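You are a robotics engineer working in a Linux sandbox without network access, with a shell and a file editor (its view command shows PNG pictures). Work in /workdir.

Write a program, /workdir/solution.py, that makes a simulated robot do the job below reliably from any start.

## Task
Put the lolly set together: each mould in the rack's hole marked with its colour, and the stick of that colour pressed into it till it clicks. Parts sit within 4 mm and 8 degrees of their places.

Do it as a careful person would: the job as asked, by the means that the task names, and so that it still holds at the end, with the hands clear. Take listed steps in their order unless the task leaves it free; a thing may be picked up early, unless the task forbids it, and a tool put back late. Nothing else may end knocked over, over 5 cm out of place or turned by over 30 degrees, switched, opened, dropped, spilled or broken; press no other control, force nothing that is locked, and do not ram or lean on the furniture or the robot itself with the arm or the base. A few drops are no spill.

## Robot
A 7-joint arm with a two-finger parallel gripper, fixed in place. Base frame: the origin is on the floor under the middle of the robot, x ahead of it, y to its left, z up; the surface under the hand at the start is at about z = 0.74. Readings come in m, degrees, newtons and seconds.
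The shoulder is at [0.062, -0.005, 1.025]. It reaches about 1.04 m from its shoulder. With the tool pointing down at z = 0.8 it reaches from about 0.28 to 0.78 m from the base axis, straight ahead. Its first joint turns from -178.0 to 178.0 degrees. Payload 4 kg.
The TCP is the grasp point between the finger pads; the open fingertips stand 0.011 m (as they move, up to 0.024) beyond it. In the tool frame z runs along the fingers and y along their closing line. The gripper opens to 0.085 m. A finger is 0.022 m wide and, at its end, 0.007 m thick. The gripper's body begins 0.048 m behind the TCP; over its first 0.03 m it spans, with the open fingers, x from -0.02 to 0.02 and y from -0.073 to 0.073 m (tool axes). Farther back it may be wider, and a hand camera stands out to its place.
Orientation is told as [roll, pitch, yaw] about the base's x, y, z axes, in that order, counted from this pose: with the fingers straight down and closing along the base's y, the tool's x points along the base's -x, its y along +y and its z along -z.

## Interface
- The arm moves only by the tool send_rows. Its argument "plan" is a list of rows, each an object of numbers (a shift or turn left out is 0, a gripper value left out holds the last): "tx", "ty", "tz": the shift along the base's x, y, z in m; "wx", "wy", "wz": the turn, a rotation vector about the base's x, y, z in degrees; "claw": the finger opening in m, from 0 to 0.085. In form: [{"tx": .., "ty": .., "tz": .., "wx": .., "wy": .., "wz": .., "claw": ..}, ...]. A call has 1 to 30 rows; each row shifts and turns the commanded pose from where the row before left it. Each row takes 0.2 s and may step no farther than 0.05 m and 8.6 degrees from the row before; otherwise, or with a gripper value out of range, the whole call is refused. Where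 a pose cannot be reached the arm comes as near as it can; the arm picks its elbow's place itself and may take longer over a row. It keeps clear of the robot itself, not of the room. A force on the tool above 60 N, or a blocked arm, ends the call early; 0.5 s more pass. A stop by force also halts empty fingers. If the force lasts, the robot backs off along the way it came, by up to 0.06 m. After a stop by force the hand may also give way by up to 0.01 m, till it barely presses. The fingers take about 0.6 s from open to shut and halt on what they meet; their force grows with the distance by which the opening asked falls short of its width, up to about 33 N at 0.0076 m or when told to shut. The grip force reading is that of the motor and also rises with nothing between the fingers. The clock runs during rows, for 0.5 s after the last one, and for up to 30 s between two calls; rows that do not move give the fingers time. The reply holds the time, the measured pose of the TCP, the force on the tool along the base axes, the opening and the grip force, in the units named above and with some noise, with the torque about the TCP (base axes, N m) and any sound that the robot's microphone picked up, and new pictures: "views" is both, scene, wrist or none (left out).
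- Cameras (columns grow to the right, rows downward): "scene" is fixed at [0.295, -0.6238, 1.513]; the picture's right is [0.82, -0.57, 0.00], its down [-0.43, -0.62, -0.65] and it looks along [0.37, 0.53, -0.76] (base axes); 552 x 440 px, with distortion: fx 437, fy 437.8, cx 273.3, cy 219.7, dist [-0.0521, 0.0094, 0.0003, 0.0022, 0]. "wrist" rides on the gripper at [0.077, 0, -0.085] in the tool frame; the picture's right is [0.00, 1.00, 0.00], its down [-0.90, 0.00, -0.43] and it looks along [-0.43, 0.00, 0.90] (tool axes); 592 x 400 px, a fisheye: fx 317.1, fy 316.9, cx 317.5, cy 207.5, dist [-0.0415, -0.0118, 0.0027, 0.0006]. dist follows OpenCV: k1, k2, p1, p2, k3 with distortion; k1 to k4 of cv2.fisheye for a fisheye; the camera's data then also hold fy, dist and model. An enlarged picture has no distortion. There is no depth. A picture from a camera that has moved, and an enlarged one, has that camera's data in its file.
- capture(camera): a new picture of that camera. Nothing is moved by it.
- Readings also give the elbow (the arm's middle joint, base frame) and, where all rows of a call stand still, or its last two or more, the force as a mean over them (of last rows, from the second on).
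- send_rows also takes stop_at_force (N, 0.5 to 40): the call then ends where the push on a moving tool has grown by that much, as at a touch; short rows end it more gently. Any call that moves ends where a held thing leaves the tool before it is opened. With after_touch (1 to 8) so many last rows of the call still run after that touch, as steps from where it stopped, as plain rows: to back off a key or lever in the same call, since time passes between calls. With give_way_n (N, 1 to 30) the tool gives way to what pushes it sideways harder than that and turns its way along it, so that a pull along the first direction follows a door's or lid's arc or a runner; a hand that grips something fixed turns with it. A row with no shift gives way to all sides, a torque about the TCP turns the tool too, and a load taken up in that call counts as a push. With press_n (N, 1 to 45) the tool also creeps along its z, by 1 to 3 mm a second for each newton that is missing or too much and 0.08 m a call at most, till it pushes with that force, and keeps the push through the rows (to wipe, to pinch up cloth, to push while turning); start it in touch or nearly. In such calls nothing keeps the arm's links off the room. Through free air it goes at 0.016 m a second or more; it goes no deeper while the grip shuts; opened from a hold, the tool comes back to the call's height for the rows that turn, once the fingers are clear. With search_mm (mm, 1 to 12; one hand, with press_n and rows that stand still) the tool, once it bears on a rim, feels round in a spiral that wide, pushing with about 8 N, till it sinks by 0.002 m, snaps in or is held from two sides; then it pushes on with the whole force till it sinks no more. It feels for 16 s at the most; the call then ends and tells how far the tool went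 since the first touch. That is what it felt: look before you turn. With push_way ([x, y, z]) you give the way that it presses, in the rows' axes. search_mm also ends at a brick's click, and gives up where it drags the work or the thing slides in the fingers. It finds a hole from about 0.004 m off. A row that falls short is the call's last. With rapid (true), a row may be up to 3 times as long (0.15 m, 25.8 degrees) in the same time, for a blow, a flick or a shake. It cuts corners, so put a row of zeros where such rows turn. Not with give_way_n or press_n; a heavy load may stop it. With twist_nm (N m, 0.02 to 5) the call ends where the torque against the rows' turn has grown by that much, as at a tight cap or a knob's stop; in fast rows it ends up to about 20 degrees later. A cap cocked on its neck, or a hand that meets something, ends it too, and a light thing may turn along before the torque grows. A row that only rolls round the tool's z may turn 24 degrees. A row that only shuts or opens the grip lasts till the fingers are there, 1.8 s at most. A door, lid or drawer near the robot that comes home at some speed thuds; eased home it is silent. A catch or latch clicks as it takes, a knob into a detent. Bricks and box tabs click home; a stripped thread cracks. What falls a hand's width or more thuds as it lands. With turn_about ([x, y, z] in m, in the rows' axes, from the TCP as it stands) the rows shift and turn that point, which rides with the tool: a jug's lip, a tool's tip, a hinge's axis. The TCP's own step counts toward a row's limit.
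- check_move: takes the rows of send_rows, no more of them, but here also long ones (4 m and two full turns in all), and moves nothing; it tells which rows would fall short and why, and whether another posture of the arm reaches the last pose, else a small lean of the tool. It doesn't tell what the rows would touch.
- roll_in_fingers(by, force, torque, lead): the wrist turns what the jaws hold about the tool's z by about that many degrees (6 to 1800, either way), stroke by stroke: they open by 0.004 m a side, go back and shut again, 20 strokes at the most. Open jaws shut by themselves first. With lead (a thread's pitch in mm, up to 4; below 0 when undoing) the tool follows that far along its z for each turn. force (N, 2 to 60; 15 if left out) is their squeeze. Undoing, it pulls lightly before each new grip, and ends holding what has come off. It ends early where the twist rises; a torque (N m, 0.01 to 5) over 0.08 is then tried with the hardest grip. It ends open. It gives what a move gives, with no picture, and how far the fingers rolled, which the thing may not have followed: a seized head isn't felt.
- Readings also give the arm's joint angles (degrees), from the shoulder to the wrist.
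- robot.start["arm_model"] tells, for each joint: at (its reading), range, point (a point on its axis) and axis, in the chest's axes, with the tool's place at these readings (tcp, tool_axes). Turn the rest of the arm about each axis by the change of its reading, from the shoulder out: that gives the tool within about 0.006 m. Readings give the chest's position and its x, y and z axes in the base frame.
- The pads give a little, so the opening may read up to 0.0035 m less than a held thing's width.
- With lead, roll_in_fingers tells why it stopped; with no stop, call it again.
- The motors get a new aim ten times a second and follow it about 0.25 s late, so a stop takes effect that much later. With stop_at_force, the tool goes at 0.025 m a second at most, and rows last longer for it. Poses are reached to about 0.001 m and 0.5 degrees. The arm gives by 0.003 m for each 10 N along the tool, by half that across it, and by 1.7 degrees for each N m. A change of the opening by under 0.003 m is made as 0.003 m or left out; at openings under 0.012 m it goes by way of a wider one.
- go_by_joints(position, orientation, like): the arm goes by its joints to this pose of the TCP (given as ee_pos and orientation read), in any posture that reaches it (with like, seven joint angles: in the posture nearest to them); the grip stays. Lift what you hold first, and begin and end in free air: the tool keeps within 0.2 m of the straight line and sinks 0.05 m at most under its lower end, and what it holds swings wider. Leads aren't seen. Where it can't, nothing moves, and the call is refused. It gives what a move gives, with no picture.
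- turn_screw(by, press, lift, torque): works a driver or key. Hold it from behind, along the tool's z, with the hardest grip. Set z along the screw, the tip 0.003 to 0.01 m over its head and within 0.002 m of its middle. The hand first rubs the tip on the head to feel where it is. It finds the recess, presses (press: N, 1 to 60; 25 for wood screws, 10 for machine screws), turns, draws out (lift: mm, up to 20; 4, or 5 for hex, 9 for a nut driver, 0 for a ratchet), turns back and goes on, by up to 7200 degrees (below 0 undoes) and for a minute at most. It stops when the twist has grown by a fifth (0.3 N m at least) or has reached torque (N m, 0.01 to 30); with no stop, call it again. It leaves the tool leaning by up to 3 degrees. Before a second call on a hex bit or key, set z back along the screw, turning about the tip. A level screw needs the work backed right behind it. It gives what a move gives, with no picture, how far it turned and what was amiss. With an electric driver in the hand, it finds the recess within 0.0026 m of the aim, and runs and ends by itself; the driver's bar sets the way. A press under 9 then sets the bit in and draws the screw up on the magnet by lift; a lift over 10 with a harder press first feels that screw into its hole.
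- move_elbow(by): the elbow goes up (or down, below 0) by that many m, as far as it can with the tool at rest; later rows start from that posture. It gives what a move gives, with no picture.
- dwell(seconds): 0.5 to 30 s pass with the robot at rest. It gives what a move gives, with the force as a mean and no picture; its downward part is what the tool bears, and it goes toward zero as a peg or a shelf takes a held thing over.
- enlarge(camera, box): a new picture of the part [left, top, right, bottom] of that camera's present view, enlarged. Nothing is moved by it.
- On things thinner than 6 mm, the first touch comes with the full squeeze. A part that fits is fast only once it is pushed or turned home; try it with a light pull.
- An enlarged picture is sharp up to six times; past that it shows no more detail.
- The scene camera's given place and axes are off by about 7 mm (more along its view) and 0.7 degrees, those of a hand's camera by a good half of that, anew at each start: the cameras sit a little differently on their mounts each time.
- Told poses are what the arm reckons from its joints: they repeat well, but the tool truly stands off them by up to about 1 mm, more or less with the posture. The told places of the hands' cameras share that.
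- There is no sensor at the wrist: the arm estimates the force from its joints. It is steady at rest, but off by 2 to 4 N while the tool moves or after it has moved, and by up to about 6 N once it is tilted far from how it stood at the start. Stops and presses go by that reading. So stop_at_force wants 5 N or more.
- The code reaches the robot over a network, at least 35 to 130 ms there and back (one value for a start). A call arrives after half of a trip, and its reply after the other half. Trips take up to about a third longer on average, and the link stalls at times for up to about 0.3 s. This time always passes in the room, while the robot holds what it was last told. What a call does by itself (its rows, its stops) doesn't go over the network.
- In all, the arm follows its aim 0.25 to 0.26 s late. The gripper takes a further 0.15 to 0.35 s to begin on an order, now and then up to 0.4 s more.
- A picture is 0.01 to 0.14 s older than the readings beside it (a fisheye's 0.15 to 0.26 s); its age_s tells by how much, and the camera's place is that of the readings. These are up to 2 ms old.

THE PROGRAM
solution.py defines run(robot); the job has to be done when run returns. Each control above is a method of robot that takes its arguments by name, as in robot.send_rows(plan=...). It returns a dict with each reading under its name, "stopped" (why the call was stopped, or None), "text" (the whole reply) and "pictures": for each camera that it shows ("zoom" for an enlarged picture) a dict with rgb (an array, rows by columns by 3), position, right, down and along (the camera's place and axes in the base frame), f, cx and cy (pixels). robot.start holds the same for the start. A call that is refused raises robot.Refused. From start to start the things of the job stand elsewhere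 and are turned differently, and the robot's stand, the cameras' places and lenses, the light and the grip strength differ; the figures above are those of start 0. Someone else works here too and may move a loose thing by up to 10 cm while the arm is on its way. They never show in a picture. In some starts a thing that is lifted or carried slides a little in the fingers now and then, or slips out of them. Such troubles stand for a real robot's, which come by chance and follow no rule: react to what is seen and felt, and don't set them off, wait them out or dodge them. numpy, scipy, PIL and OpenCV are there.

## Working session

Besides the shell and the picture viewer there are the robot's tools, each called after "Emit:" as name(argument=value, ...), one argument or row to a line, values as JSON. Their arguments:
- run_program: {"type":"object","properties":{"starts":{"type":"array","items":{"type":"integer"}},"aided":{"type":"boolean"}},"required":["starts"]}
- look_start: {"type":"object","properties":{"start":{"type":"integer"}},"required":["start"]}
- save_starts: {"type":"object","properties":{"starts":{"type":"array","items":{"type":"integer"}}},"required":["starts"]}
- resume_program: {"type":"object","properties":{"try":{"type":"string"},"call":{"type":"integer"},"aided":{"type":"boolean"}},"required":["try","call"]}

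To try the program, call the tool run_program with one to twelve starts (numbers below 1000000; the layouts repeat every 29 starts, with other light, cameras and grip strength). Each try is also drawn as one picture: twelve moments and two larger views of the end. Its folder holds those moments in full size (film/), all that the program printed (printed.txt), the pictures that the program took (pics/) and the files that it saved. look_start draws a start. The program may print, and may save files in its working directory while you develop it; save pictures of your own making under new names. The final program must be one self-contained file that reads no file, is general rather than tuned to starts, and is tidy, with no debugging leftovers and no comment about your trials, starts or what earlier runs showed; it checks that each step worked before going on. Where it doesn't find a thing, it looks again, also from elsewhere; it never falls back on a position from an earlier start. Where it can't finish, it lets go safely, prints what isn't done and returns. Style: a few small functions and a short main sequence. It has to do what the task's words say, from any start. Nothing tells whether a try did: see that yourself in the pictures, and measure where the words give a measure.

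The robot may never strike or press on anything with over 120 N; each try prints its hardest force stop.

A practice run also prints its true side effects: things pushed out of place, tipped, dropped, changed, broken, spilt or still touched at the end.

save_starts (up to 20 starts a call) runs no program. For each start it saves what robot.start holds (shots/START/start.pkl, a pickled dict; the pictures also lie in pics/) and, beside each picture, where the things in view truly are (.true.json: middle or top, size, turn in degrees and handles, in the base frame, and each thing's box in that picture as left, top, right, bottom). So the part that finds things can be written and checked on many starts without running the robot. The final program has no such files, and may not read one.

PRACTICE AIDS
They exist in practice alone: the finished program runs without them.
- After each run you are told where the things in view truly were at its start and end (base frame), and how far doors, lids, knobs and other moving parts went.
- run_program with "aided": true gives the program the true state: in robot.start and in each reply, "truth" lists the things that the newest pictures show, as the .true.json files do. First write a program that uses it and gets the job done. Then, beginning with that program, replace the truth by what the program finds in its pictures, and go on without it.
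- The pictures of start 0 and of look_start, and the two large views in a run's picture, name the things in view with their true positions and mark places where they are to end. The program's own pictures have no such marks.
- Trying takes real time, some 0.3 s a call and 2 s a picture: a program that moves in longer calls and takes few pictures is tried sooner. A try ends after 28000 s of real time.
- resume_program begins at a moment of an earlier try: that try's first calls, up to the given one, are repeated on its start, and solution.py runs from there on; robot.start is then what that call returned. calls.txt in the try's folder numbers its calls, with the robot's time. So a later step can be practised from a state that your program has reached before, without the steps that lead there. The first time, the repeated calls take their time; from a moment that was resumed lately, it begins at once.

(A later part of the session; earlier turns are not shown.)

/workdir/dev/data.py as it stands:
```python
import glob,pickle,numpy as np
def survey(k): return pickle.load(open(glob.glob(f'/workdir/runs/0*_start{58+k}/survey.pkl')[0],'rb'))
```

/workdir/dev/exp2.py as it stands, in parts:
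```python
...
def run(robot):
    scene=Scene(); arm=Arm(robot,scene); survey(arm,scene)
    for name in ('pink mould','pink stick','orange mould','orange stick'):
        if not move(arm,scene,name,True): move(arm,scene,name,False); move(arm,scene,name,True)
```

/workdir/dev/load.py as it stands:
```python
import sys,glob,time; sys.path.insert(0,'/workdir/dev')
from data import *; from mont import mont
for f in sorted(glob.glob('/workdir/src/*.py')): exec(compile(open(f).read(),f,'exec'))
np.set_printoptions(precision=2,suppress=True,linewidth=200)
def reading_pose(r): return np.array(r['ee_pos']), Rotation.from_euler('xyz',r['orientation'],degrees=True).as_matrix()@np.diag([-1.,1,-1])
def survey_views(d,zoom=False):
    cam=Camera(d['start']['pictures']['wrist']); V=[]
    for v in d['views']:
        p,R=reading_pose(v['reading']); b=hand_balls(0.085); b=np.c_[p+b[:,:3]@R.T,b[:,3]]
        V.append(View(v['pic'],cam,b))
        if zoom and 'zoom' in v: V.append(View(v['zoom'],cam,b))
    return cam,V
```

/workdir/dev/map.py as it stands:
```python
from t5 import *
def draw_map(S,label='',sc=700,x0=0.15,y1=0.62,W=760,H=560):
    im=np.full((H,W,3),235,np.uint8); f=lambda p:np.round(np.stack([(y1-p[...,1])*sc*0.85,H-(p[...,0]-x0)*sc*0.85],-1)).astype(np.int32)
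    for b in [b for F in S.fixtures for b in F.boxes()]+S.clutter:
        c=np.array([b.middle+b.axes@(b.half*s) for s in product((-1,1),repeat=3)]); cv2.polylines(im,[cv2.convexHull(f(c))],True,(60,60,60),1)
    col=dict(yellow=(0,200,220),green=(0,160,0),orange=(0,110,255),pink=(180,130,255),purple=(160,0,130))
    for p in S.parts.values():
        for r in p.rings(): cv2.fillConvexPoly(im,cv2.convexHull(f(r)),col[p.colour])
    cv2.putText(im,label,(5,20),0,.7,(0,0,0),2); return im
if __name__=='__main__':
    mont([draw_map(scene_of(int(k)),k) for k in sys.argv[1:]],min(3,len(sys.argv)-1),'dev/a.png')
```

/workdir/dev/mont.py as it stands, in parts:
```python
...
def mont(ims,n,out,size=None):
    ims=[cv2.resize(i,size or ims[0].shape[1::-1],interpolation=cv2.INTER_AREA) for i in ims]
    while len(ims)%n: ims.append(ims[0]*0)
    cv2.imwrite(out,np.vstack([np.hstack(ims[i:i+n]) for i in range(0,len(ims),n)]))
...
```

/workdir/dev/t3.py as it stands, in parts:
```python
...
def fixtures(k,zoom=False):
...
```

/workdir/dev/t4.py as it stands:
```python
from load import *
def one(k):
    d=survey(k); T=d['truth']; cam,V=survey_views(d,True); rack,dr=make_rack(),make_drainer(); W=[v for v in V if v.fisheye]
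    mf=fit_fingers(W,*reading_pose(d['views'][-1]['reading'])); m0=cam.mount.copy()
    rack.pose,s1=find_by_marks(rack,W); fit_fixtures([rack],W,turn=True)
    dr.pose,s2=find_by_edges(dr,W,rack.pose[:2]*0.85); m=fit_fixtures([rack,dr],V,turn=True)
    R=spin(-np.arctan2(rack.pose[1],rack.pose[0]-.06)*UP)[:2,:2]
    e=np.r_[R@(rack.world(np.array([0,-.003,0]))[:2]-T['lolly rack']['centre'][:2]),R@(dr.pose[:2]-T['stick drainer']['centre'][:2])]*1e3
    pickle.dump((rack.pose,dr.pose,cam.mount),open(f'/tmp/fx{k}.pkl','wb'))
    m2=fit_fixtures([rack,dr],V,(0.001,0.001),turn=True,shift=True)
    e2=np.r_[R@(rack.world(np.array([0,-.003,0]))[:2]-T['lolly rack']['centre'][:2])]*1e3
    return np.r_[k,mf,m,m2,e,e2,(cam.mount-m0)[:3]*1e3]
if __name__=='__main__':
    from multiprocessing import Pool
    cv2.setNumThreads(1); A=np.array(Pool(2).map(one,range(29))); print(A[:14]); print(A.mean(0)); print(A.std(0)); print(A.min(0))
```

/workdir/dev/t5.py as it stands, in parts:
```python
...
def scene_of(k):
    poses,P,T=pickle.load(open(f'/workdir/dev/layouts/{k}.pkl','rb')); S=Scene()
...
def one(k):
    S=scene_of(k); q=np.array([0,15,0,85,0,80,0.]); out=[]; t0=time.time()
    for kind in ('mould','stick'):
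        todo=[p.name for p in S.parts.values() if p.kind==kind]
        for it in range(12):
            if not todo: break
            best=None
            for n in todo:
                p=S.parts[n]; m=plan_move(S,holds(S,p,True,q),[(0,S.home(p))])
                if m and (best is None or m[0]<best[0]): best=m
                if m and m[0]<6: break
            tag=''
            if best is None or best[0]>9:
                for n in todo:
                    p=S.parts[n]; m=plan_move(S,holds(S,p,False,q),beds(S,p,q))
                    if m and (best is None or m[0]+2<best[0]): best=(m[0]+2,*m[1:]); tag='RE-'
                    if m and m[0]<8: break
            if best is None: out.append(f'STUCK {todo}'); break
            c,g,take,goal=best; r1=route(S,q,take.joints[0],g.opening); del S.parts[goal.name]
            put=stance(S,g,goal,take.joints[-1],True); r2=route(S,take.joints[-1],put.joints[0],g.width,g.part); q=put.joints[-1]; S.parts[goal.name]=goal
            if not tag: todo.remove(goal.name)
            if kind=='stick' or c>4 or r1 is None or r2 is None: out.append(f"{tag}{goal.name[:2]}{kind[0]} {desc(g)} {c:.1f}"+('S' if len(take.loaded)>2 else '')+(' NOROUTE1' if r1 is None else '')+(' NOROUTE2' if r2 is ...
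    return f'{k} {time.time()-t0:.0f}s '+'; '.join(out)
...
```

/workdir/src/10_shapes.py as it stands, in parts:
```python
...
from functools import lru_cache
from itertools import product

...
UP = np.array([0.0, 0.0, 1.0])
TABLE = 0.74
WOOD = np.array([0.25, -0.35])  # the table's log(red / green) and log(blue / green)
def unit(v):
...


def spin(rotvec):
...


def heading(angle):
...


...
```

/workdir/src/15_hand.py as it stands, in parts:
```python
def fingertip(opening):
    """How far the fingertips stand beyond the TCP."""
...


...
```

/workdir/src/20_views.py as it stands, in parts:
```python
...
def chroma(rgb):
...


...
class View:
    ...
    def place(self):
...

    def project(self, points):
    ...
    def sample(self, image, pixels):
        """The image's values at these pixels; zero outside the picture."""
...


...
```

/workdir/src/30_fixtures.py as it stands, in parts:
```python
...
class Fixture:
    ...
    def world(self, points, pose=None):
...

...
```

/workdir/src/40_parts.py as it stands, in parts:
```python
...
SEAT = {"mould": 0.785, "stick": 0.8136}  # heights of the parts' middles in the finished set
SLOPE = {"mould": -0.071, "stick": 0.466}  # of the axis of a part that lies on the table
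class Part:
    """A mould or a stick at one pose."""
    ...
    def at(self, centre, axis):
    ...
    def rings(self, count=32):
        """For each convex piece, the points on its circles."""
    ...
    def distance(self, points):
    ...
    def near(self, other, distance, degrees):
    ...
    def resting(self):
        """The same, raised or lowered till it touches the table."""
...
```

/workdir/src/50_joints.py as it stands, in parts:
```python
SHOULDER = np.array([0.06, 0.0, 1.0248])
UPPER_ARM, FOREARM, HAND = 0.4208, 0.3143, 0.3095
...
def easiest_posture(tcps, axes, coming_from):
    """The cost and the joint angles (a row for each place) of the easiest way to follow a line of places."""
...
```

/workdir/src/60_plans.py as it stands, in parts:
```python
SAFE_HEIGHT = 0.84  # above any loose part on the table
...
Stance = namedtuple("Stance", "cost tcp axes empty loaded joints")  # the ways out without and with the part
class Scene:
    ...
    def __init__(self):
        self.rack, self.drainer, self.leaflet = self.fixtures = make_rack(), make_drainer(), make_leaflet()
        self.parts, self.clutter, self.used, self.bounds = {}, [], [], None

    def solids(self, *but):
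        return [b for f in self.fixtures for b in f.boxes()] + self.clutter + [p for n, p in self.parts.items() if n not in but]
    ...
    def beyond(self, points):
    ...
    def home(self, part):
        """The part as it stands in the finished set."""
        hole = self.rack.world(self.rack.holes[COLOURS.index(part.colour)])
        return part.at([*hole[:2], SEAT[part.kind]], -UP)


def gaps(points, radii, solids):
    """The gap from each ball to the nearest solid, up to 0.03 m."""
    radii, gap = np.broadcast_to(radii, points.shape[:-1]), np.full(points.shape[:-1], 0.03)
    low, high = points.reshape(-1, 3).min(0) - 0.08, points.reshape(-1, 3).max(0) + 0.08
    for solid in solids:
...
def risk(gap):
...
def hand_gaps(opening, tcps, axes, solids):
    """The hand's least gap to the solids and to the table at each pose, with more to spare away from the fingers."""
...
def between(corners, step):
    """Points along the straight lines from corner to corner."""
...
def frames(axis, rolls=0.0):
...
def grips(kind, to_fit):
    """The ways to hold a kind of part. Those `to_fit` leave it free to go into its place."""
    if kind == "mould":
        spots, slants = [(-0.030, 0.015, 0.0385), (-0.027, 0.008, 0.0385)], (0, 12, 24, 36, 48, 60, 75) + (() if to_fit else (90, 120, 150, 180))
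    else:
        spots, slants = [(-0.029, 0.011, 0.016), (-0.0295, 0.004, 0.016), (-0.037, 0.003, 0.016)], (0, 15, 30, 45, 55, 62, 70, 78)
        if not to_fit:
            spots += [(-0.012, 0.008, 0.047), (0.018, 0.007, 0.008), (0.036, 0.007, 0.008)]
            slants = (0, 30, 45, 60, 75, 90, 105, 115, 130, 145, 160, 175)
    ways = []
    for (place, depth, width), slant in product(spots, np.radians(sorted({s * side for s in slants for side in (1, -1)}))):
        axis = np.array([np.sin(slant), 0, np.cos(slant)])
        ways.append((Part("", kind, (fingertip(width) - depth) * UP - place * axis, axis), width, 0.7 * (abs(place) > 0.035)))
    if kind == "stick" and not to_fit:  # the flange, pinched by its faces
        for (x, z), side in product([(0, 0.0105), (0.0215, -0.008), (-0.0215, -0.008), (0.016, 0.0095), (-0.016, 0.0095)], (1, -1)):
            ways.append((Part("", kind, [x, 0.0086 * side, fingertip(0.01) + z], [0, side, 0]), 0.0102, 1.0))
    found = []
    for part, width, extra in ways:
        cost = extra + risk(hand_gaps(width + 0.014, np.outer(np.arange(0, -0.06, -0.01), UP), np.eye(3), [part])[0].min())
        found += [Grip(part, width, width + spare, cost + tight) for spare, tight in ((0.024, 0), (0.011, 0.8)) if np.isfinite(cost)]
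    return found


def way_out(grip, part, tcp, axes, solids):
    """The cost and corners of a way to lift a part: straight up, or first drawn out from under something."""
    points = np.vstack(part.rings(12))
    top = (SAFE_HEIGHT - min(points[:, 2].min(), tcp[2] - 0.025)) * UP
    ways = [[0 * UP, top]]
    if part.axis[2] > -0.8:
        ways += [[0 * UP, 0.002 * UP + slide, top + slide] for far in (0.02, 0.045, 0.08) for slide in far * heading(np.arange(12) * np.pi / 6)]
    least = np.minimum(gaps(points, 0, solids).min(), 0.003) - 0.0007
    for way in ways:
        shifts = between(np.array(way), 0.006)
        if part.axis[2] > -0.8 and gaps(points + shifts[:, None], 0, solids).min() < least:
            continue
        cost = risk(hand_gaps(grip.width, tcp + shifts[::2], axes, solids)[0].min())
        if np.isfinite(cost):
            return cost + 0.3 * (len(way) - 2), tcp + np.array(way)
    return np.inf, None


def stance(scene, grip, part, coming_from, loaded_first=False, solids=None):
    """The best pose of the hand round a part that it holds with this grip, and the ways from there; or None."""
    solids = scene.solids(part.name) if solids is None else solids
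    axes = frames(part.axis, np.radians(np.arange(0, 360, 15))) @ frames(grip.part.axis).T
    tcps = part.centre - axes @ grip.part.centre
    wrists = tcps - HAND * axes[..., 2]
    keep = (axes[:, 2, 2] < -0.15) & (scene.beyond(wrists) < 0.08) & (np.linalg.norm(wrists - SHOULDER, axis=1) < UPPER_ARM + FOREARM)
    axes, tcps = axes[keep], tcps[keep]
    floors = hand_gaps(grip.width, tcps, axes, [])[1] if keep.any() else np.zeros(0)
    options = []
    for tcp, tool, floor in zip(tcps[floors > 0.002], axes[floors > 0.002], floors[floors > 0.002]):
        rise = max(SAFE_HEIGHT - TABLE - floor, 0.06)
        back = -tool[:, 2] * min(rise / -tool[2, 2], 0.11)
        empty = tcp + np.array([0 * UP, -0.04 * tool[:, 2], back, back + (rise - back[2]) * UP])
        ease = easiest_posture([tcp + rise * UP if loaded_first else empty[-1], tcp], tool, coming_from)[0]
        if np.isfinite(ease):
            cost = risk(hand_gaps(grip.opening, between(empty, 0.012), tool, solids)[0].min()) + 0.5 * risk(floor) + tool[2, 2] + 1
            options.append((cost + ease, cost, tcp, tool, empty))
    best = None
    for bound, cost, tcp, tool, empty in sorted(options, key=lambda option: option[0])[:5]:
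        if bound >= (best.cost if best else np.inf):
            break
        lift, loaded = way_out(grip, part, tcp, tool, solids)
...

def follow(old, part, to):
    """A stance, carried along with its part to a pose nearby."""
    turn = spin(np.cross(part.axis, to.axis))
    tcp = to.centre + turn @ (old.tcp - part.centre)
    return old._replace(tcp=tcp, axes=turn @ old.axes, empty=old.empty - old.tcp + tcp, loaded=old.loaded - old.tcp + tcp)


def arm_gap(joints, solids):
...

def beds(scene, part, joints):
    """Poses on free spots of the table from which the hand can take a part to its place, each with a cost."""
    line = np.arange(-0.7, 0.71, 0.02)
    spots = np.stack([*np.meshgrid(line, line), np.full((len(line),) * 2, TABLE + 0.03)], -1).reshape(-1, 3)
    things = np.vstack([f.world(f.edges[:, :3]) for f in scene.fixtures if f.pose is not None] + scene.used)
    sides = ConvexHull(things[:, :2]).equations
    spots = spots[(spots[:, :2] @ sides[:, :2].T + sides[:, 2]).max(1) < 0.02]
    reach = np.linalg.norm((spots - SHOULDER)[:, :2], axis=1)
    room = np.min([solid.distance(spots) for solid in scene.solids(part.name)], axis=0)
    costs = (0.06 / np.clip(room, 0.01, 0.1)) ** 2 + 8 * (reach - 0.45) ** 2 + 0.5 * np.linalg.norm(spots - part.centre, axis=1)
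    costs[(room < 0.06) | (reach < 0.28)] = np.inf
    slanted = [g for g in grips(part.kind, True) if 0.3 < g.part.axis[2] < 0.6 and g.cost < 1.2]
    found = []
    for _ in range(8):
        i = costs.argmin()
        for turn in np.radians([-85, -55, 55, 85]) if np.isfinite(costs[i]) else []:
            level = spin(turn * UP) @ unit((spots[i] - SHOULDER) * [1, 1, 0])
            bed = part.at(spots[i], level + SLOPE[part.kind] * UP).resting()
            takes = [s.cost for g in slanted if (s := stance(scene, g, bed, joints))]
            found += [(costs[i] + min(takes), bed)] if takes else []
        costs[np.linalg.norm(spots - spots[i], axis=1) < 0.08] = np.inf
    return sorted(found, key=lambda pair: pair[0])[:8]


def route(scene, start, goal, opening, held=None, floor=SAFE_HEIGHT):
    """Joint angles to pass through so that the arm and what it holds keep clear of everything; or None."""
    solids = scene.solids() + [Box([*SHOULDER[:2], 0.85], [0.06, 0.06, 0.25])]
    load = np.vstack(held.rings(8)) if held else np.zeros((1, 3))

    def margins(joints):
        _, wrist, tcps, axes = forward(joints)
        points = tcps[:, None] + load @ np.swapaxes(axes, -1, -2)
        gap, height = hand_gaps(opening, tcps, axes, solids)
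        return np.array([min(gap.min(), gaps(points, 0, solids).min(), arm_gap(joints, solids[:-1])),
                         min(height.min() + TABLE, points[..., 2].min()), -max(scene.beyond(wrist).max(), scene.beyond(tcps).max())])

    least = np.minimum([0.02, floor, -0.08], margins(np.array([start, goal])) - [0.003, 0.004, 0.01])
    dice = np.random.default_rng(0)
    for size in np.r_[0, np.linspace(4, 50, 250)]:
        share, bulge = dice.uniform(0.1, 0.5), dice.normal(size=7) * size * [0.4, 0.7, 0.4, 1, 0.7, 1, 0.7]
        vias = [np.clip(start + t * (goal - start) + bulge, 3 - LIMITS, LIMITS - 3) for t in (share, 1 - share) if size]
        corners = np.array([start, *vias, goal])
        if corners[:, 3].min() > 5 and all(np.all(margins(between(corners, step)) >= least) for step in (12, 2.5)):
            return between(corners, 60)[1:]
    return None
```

View /workdir/dev/a.png

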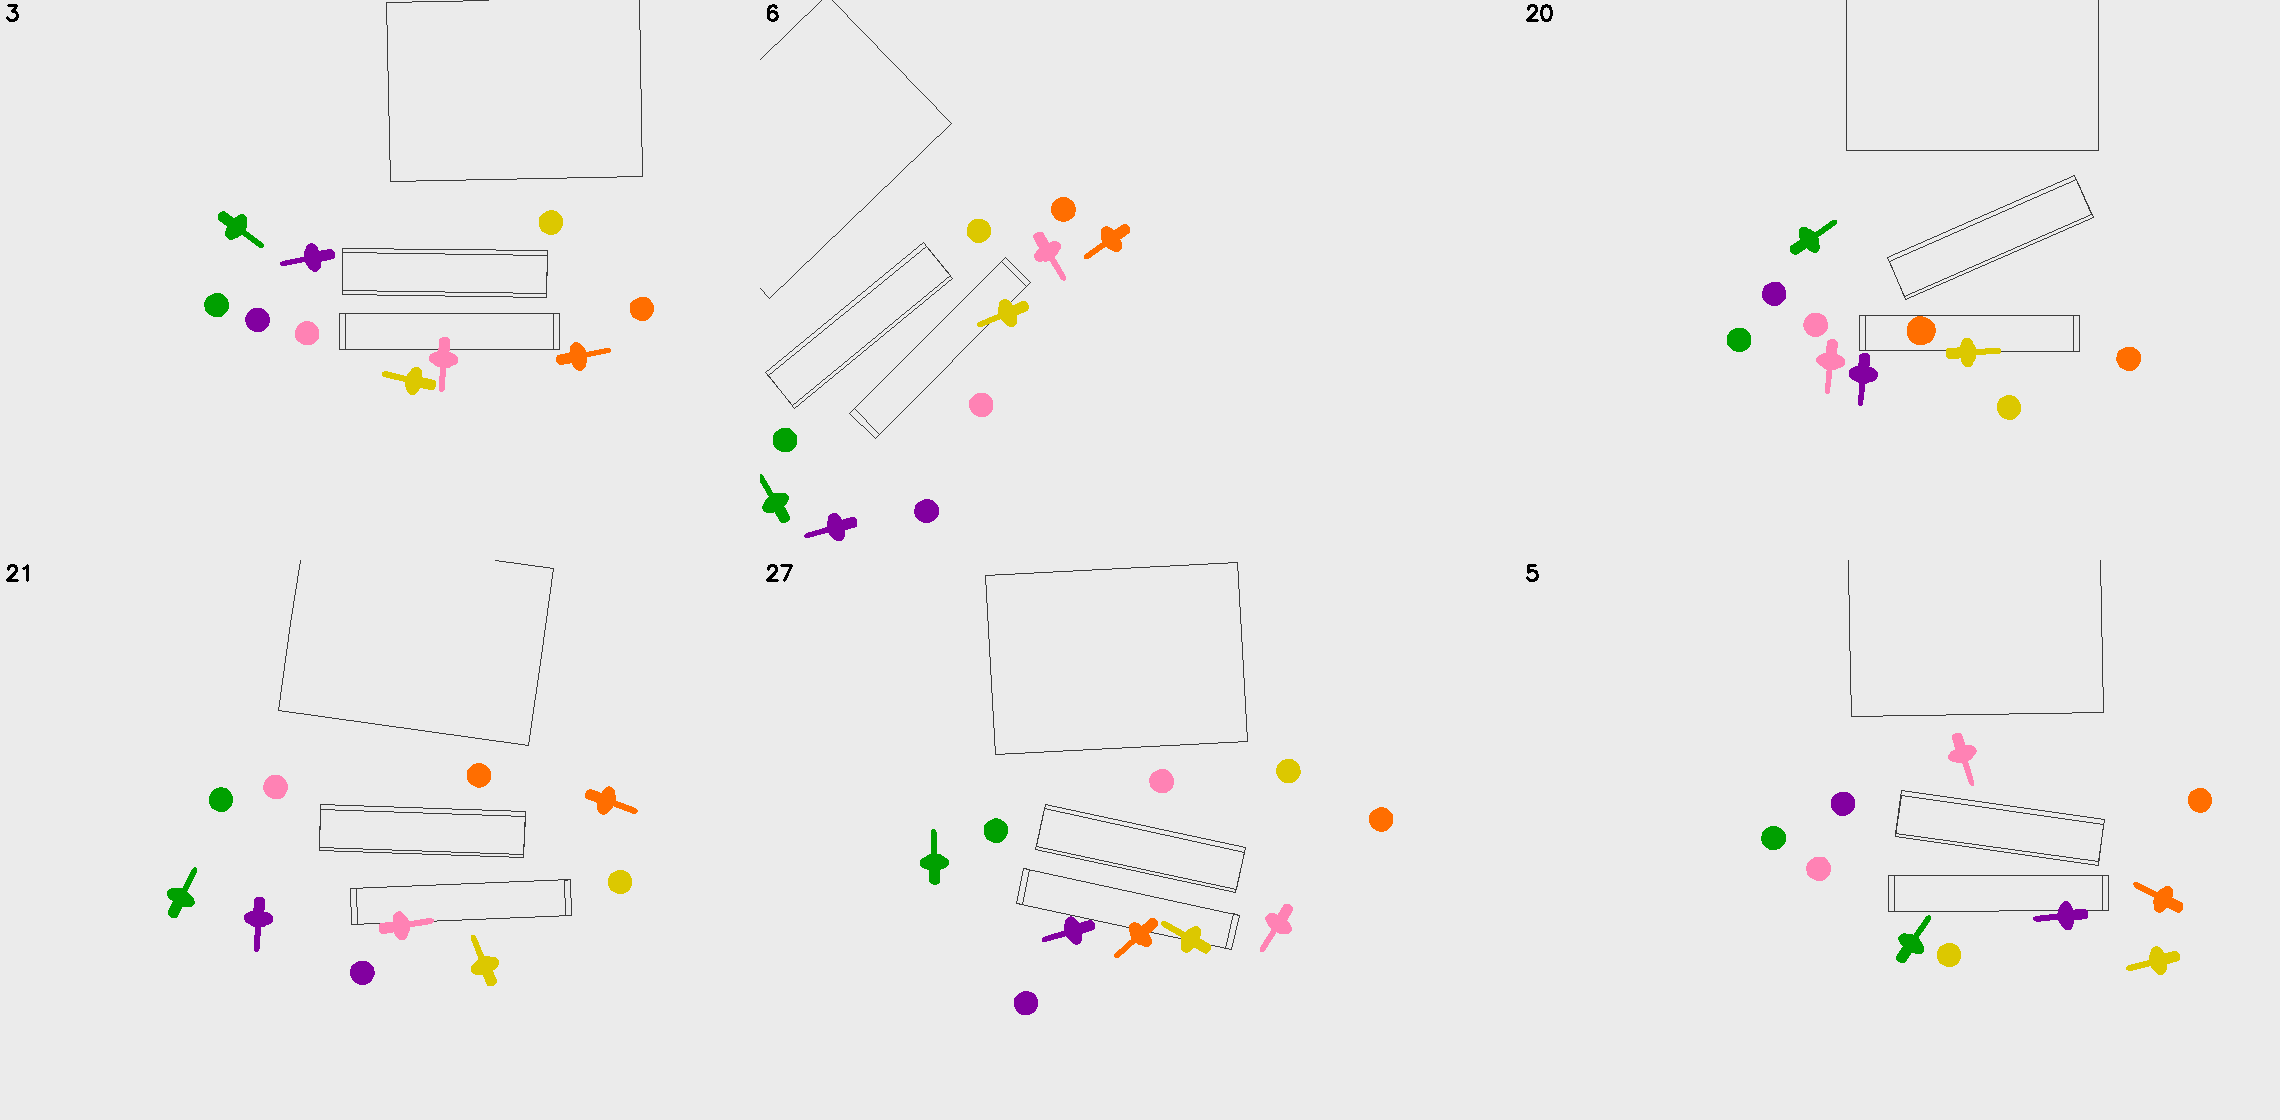

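```bash
cd /workdir; sed -i 's/^def survey(k)/def old_survey(k)/' dev/data.py; sed -i 's/d=survey(k)/d=old_survey(k)/' dev/t3.py dev/t4.py; python3 - <<'EOF'
s=open('src/60_plans.py').read()
a=s.index('def way_out'); b=s.index('def follow')
new='''def ways_out(grip, part, tcp, axes, solids):
    """Ways to lift a part, each as a cost and corners: straight up, or first drawn out from under something."""
    points = np.vstack(part.rings(12))
    top = (SAFE_HEIGHT - min(points[:, 2].min(), tcp[2] - 0.025)) * UP
    ways = [[0 * UP, top]]
    if part.axis[2] > -0.8:
        ways += [[0 * UP, 0.002 * UP + slide, top + slide] for far in (0.02, 0.035, 0.055, 0.08) for slide in far * heading(np.arange(12) * np.pi / 6)]
    least = np.minimum(gaps(points, 0, solids).min(), 0.003) - 0.0007
    for way in ways:
        shifts = between(np.array(way), 0.006)
        if part.axis[2] <= -0.8 or gaps(points + shifts[:, None], 0, solids).min() >= least:
            cost = risk(hand_gaps(grip.width, tcp + shifts[::2], axes, solids)[0].min())
            if np.isfinite(cost):
                yield cost + 0.3 * (len(way) - 2), tcp + np.array(way)


def stance(scene, grip, part, coming_from, loaded_first=False):
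    """The best pose of the hand round a part that it holds with this grip, and the ways from there; or None."""
    solids = scene.solids(part.name)
    axes = frames(part.axis, np.radians(np.arange(0, 360, 12))) @ frames(grip.part.axis).T
    tcps = part.centre - axes @ grip.part.centre
    wrists = tcps - HAND * axes[..., 2]
    keep = (axes[:, 2, 2] < -0.15) & (scene.beyond(wrists) < 0.08) & (np.linalg.norm(wrists - SHOULDER, axis=1) < UPPER_ARM + FOREARM)
    if not keep.any():
        return None
    gap, floors = hand_gaps(grip.opening, tcps[keep], axes[keep], solids)[0], hand_gaps(grip.width, tcps[keep], axes[keep], [])[1]
    options = []
    for tcp, tool, floor in compress(zip(tcps[keep], axes[keep], floors), np.isfinite(risk(gap)) & (floors > 0.002)):
        rise = max(SAFE_HEIGHT - TABLE - floor, 0.06)
        for length in (min(rise / -tool[2, 2], 0.11), 0.04, 0.02):
            back = -length * tool[:, 2]
            empty = tcp + np.array([0 * UP, back, back + (rise - back[2]) * UP])
            ease = easiest_posture([tcp + rise * UP, tcp] if loaded_first else empty[::-1], tool, coming_from)[0]
            if np.isfinite(ease):
                cost = risk(hand_gaps(grip.opening, between(empty, 0.012), tool, solids)[0].min()) + 0.5 * risk(floor) + tool[2, 2] + 1
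                options.append((cost + ease - length, cost, tcp, tool, empty))
                if cost + ease < 4:
                    break
    best = None
    for bound, cost, tcp, tool, empty in sorted(options, key=lambda option: option[0])[:6]:
        if bound >= (best.cost - 0.1 if best else np.inf):
            break
        for lift, loaded in islice(ways_out(grip, part, tcp, tool, solids), 4):
            line = [*loaded[::-1], *empty[1:]] if loaded_first else [*empty[::-1], *loaded[1:]]
            ease, joints = easiest_posture(line, tool, coming_from)
            if cost + lift + ease < (best.cost if best else np.inf) and arm_gap(joints, solids) > 0.02:
                best = Stance(cost + lift + ease, tcp, tool, empty, loaded, joints)
            if len(loaded) == 2:
                break
    return best


'''
s=s[:a]+new+s[b:]
s=s.replace('''        for (x, z), side in product([(0, 0.0105), (0.0215, -0.008), (-0.0215, -0.008), (0.016, 0.0095), (-0.016, 0.0095)], (1, -1)):
            ways.append((Part("", kind, [x, 0.0086 * side, fingertip(0.01) + z], [0, side, 0]), 0.0102, 1.0))
''','''        pinches = [(0.010, 0.0105, 0.0102), (0.0215, -0.002, 0.0102), (0.029, -0.008, 0.0033)]
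        for (x, z, width), left, side in product(pinches, (1, -1), (1, -1)):
            centre = [x * left, (0.0137 - width / 2) * side, fingertip(width) + z]
            ways.append((Part("", kind, centre, [0, side, 0]), width, 0.01 / width))
''')
a=s.index('def beds'); b=s.index('def route')
new='''def free_spots(scene, part):
    """Places on the table with room round them, each with a cost."""
    line = np.arange(-0.7, 0.71, 0.02)
    spots = np.stack([*np.meshgrid(line, line), np.full((len(line),) * 2, TABLE + 0.03)], -1).reshape(-1, 3)
    things = np.vstack([f.world(f.edges[:, :3]) for f in scene.fixtures if f.pose is not None] + scene.used)
    sides = ConvexHull(things[:, :2]).equations
    spots = spots[(spots[:, :2] @ sides[:, :2].T + sides[:, 2]).max(1) < 0.02]
    reach = np.linalg.norm((spots - SHOULDER)[:, :2], axis=1)
    room = np.min([solid.distance(spots) for solid in scene.solids(part.name)], axis=0)
    costs = (0.06 / np.clip(room, 0.01, 0.1)) ** 2 + 8 * (reach - 0.45) ** 2 + 0.5 * np.linalg.norm(spots - part.centre, axis=1)
    costs[(room < 0.06) | (reach < 0.28)] = np.inf
    while np.isfinite(costs.min()):
        spot = spots[costs.argmin()]
        yield costs.min(), spot
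        costs[np.linalg.norm(spots - spot, axis=1) < 0.08] = np.inf


def beds(scene, part, joints):
    """Poses in which to put a part down for a new grip, each with a cost that includes getting it to its place."""
    poses = []
    for cost, spot in islice(free_spots(scene, part), 8):
        outward = unit((spot - SHOULDER) * [1, 1, 0])
        axes = [spin(turn * UP) @ outward + SLOPE[part.kind] * UP for turn in np.radians([-85, -55, 55, 85])]
        poses += [(cost, part.at(spot, axis).resting()) for axis in axes + [-UP] * (part.kind == "mould")]
    if part.kind == "stick" and scene.drainer.pose is not None:
        poses += [(5, part.at(hole - 0.0035 * UP, -UP)) for hole in scene.drainer.world(scene.drainer.holes)]
    onward = [(g, g.cost + s.cost) for g in grips(part.kind, True) if g.cost < 1.2 and (s := stance(scene, g, scene.home(part), joints, True))]
    found = []
    for cost, bed in poses:
        if scene.is_free(bed):
            found.append((cost + min([more + s.cost for g, more in onward if (s := stance(scene, g, bed, joints))], default=20), bed))
    return sorted(found, key=lambda pair: pair[0])[:10]


'''
s=s[:a]+new+s[b:]
s=s.replace('''        return part.at([*hole[:2], SEAT[part.kind]], -UP)
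''','''        return part.at([*hole[:2], SEAT[part.kind]], -UP)

    def is_free(self, place):
        """Whether no part of another colour is where this one is to go."""
        others = [p for p in self.parts.values() if p.colour != place.colour]
        return gaps(np.vstack(place.rings(12)), 0, others).min() > 0.002
''')
open('src/60_plans.py','w').write(s)
s=open('src/10_shapes.py').read().replace('from itertools import product','from itertools import compress, islice, product'); open('src/10_shapes.py','w').write(s)
s=open('dev/t5.py').read().replace("if m and (best is None or m[0]+2<best[0]): best=(m[0]+2,*m[1:]); tag='RE-'","if m and (best is None or m[0]<best[0]): best=m; tag='RE-'").replace("m[0]<8","m[0]<11"); open('dev/t5.py','w').write(s)
EOF
time python3 dev/t5.py 3 6 20 21 27 5
```

```text
3 142s RE-yes b-90w8 5.6; yes b-78w16 3.5; RE-grs b115w8 5.3; grs b-70w16 3.7; RE-ors b-130w8 5.4; ors b-70w16 3.8; RE-pis b-115w8 5.6S; pis b-70w16 3.6; RE-pus b130w8 5.3; pus b-70w16 3.6
6 80s pus b-78w16 4.6; grs b70w16 3.8; RE-yes b0w10 8.3S; yes b78w16 3.6; RE-ors b-115w8 5.2; ors b-70w16 3.8; RE-pis b130w8 5.5; pis b-70w16 3.9
20 95s grs b-78w16 3.7; ors b0w16 1.3; RE-yes b0w10 9.7S; yes b-78w16 3.6; RE-pis b-115w8 5.4; pis b-78w16 3.5; RE-pus b115w8 5.3; pus b-70w16 3.6
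21 74s yes b-78w16 4.5; pus b-78w16 8.1; RE-grs b90w8 5.1; grs b55w16 3.5; RE-ors b115w8 5.1; ors b-70w16 3.7; RE-pis b0w10 9.1S; pis b-70w16 3.7
27 203s grs b-70w16 4.3; RE-ors b-145w8 6.3S; ors b-70w16 3.8; RE-pis b115w8 5.3; pis b-70w16 3.8; RE-pus b130w8 5.8S; pus b-78w16 3.6; RE-yes b0w3 11.4S; yes b55w16 3.5
5 92s grs b-78w16 6.9; RE-yes b-115w8 5.2; yes b-78w16 3.5; RE-ors b130w8 5.6; ors b-70w16 3.6; RE-pis b-115w8 5.4; pis b-70w16 3.6; RE-pus b0w10 8.3S; pus b-70w16 4.0
real	6m19.601s
user	11m20.113s
sys	0m0.289s
```

```bash
cd /workdir
cat > dev/t6.py <<'EOF'
from t5 import *
import cProfile,pstats
cProfile.run('print(one(21))','/tmp/p'); pstats.Stats('/tmp/p').sort_stats('cumtime').print_stats(22)
EOF
OMP_NUM_THREADS=1 python3 dev/t6.py | cut -c1-150
```

```text
21 113s yes b-78w16 4.5; pus b-78w16 8.1; RE-grs b90w8 5.1; grs b55w16 3.5; RE-ors b115w8 5.1; ors b-70w16 3.7; RE-pis b0w10 9.1S; pis b-70w16 3.7
Fri Dec 25 02:57:30 2026    /tmp/p

         38076500 function calls (38069854 primitive calls) in 112.583 seconds

   Ordered by: cumulative time
   List reduced from 211 to 22 due to restriction <22>

   ncalls  tottime  percall  cumtime  percall filename:lineno(function)
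        1    0.000    0.000  112.586  112.586 {built-in method builtins.exec}
        1    0.000    0.000  112.586  112.586 <string>:1(<module>)
        1    0.007    0.007  112.586  112.586 /workdir/dev/t5.py:11(one)
     5474    1.998    0.000  108.070    0.020 /workdir/src/60_plans.py:114(stance)
        3    0.072    0.024   76.965   25.655 /workdir/src/60_plans.py:197(beds)
    34718   18.295    0.001   65.800    0.002 /workdir/src/60_plans.py:39(gaps)
    28664    2.419    0.000   62.984    0.002 /workdir/src/60_plans.py:55(hand_gaps)
    28050    2.199    0.000   29.768    0.001 /workdir/src/50_joints.py:52(easiest_posture)
       22    0.036    0.002   27.656    1.257 /workdir/src/60_plans.py:163(holds)
   155189    7.445    0.000   27.468    0.000 /workdir/src/40_parts.py:30(distance)
    28050    8.385    0.000   25.333    0.001 /workdir/src/50_joints.py:29(postures)
  2493629   16.518    0.000   16.518    0.000 {method 'reduce' of 'numpy.ufunc' objects}
     5079    0.361    0.000   11.683    0.002 /workdir/src/60_plans.py:98(ways_out)
   453337    3.809    0.000    9.598    0.000 /workdir/src/10_shapes.py:35(outside)
   212238    2.939    0.000    8.142    0.000 /workdir/src/50_joints.py:9(turns)
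   634982    0.529    0.000    4.638    0.000 {method 'max' of 'numpy.ndarray' objects}
```

```bash
cd /workdir; python3 - <<'EOF'
s=open('src/60_plans.py').read()
s=s.replace('''    if not keep.any():
        return None
    gap, floors = hand_gaps(grip.opening, tcps[keep], axes[keep], solids)[0], hand_gaps(grip.width, tcps[keep], axes[keep], [])[1]
    options = []
    for tcp, tool, floor in compress(zip(tcps[keep], axes[keep], floors), np.isfinite(risk(gap)) & (floors > 0.002)):
''','''    floors = hand_gaps(grip.width, tcps, axes, [])[1]
    keep &= floors > 0.002
    if keep.any():
        keep[keep] = np.isfinite(risk(hand_gaps(grip.opening, tcps[keep], axes[keep], solids)[0]))
    options = []
    for tcp, tool, floor in zip(tcps[keep], axes[keep], floors[keep]):
''')
a=s.index('def beds'); b=s.index('def route')
s=s[:a]+'''def beds(scene, part, joints):
    """Poses in which to put a part down for a new grip, each with a cost that includes getting it to its place."""
    poses = []
    for cost, spot in islice(free_spots(scene, part), 8):
        outward = unit((spot - SHOULDER) * [1, 1, 0])
        ways = [(abs(abs(turn) - 75) / 40, spin(np.radians(turn) * UP) @ outward + SLOPE[part.kind] * UP) for turn in (-75, 75, -55, 55, -100, 100)]
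        poses += [(cost + more, part.at(spot, axis).resting()) for more, axis in ways + [(0, -UP)] * (part.kind == "mould")]
    if part.kind == "stick" and scene.drainer.pose is not None:
        poses += [(5, part.at(hole - 0.0035 * UP, -UP)) for hole in scene.drainer.world(scene.drainer.holes)]
    onward = [(g.cost + s.cost, g) for g in grips(part.kind, True) if g.cost < 1.2 and (s := stance(scene, g, scene.home(part), joints, True))]
    onward.sort(key=lambda pair: pair[0])
    found = []
    for cost, bed in sorted(poses, key=lambda pair: pair[0]):
        if sum(total < 10 for total, _ in found) < 10 and scene.is_free(bed):
            found.append((cost + next((more + s.cost for more, g in onward if (s := stance(scene, g, bed, joints))), 20), bed))
    return sorted(found, key=lambda pair: pair[0])[:12]


'''+s[b:]
s=s.replace('''        self.parts, self.clutter, self.used, self.bounds = {}, [], [], None
''','''        self.parts, self.clutter, self.used, self.bounds = {}, [], [], None
        self.clicked, self.doubt = set(), 1.0
''')
s=s.replace('''    def is_free(self, place):''','''    def is_home(self, part):
        return part.near(self.home(part), 0.006, 8)

    def twin(self, part):
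        """The other part of the same colour, if its place is known."""
        return next((p for p in self.parts.values() if p.colour == part.colour and p.kind != part.kind), None)

    def is_free(self, place):''')
open('src/60_plans.py','w').write(s)
s=open('src/10_shapes.py').read().replace('compress, ',''); open('src/10_shapes.py','w').write(s)
EOF
cat > src/35_clutter.py <<'EOF'
class Clutter:
    """Whatever else covers the table's wood, taken as a low solid."""

    CELL, HEIGHT = 0.004, TABLE + 0.035

    def __init__(self, views, known):
        line = np.arange(-1, 1, self.CELL)
        grid = np.stack([*np.meshgrid(line, line, indexing="ij"), np.full((len(line),) * 2, TABLE)], -1)
        wood, other = np.zeros((2, *grid.shape[:2]), bool)
        for view in views:
            pixels = view.project(grid)
            rgb = view.sample(view.rgb, pixels)
            seen = (view.sample(view.open, pixels) > 0.99) & (rgb.max(-1) > 40)
            warm = (chroma(rgb) - view.camera.cast) @ WOOD > 0.4 * WOOD @ WOOD
            wood, other = wood | seen & warm, other | seen & ~warm
        covered = other & ~wood & (np.min([solid.distance(grid) for solid in known], axis=0) > 0.02)
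        covered = cv2.morphologyEx(covered.astype(np.uint8), cv2.MORPH_OPEN, np.ones((9, 9)))
        self.gaps = self.CELL * cv2.distanceTransform(1 - covered, cv2.DIST_L2, 5)

    def extent(self):
        return TABLE * UP, np.array([0.9, 0.9, self.HEIGHT - TABLE])

    def distance(self, points):
        i, j = np.moveaxis(np.clip(np.round((points[..., :2] + 1) / self.CELL).astype(int), 0, len(self.gaps) - 1), -1, 0)
        return np.hypot(self.gaps[i, j], np.maximum(points[..., 2] - self.HEIGHT, 0))
EOF
cat > dev/t6.py <<'EOF'
from t3 import *
from t5 import scene_of
def f(k):
    d,cam,V,F=fixtures(k); S=scene_of(k); C=Clutter(V,S.solids()); T=d['truth']
    im=np.dstack([(C.gaps>0)*200+30]*3).astype(np.uint8)
    for p in S.parts.values(): cv2.circle(im,tuple(((p.centre[1::-1]+1)/.004).astype(int).tolist()),6,(0,0,255),-1)
    for n,t in T.items():
        if 'tray' in n:
            b=cv2.boxPoints(((t['centre'][0],t['centre'][1]),t['size'][:2],t['yaw'])); cv2.polylines(im,[((b[:,::-1]+1)/.004).astype(np.int32)],True,(0,200,0),1)
    im=im[::-1,::-1][:300].copy(); cv2.putText(im,str(k),(5,290),0,.7,(255,0,0),2); return im
from multiprocessing import Pool
mont(Pool(2).map(f,range(28)),4,'dev/a.png',(375,225))
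EOF
OMP_NUM_THREADS=1 python3 dev/t6.py
```

```text
(no output)
```

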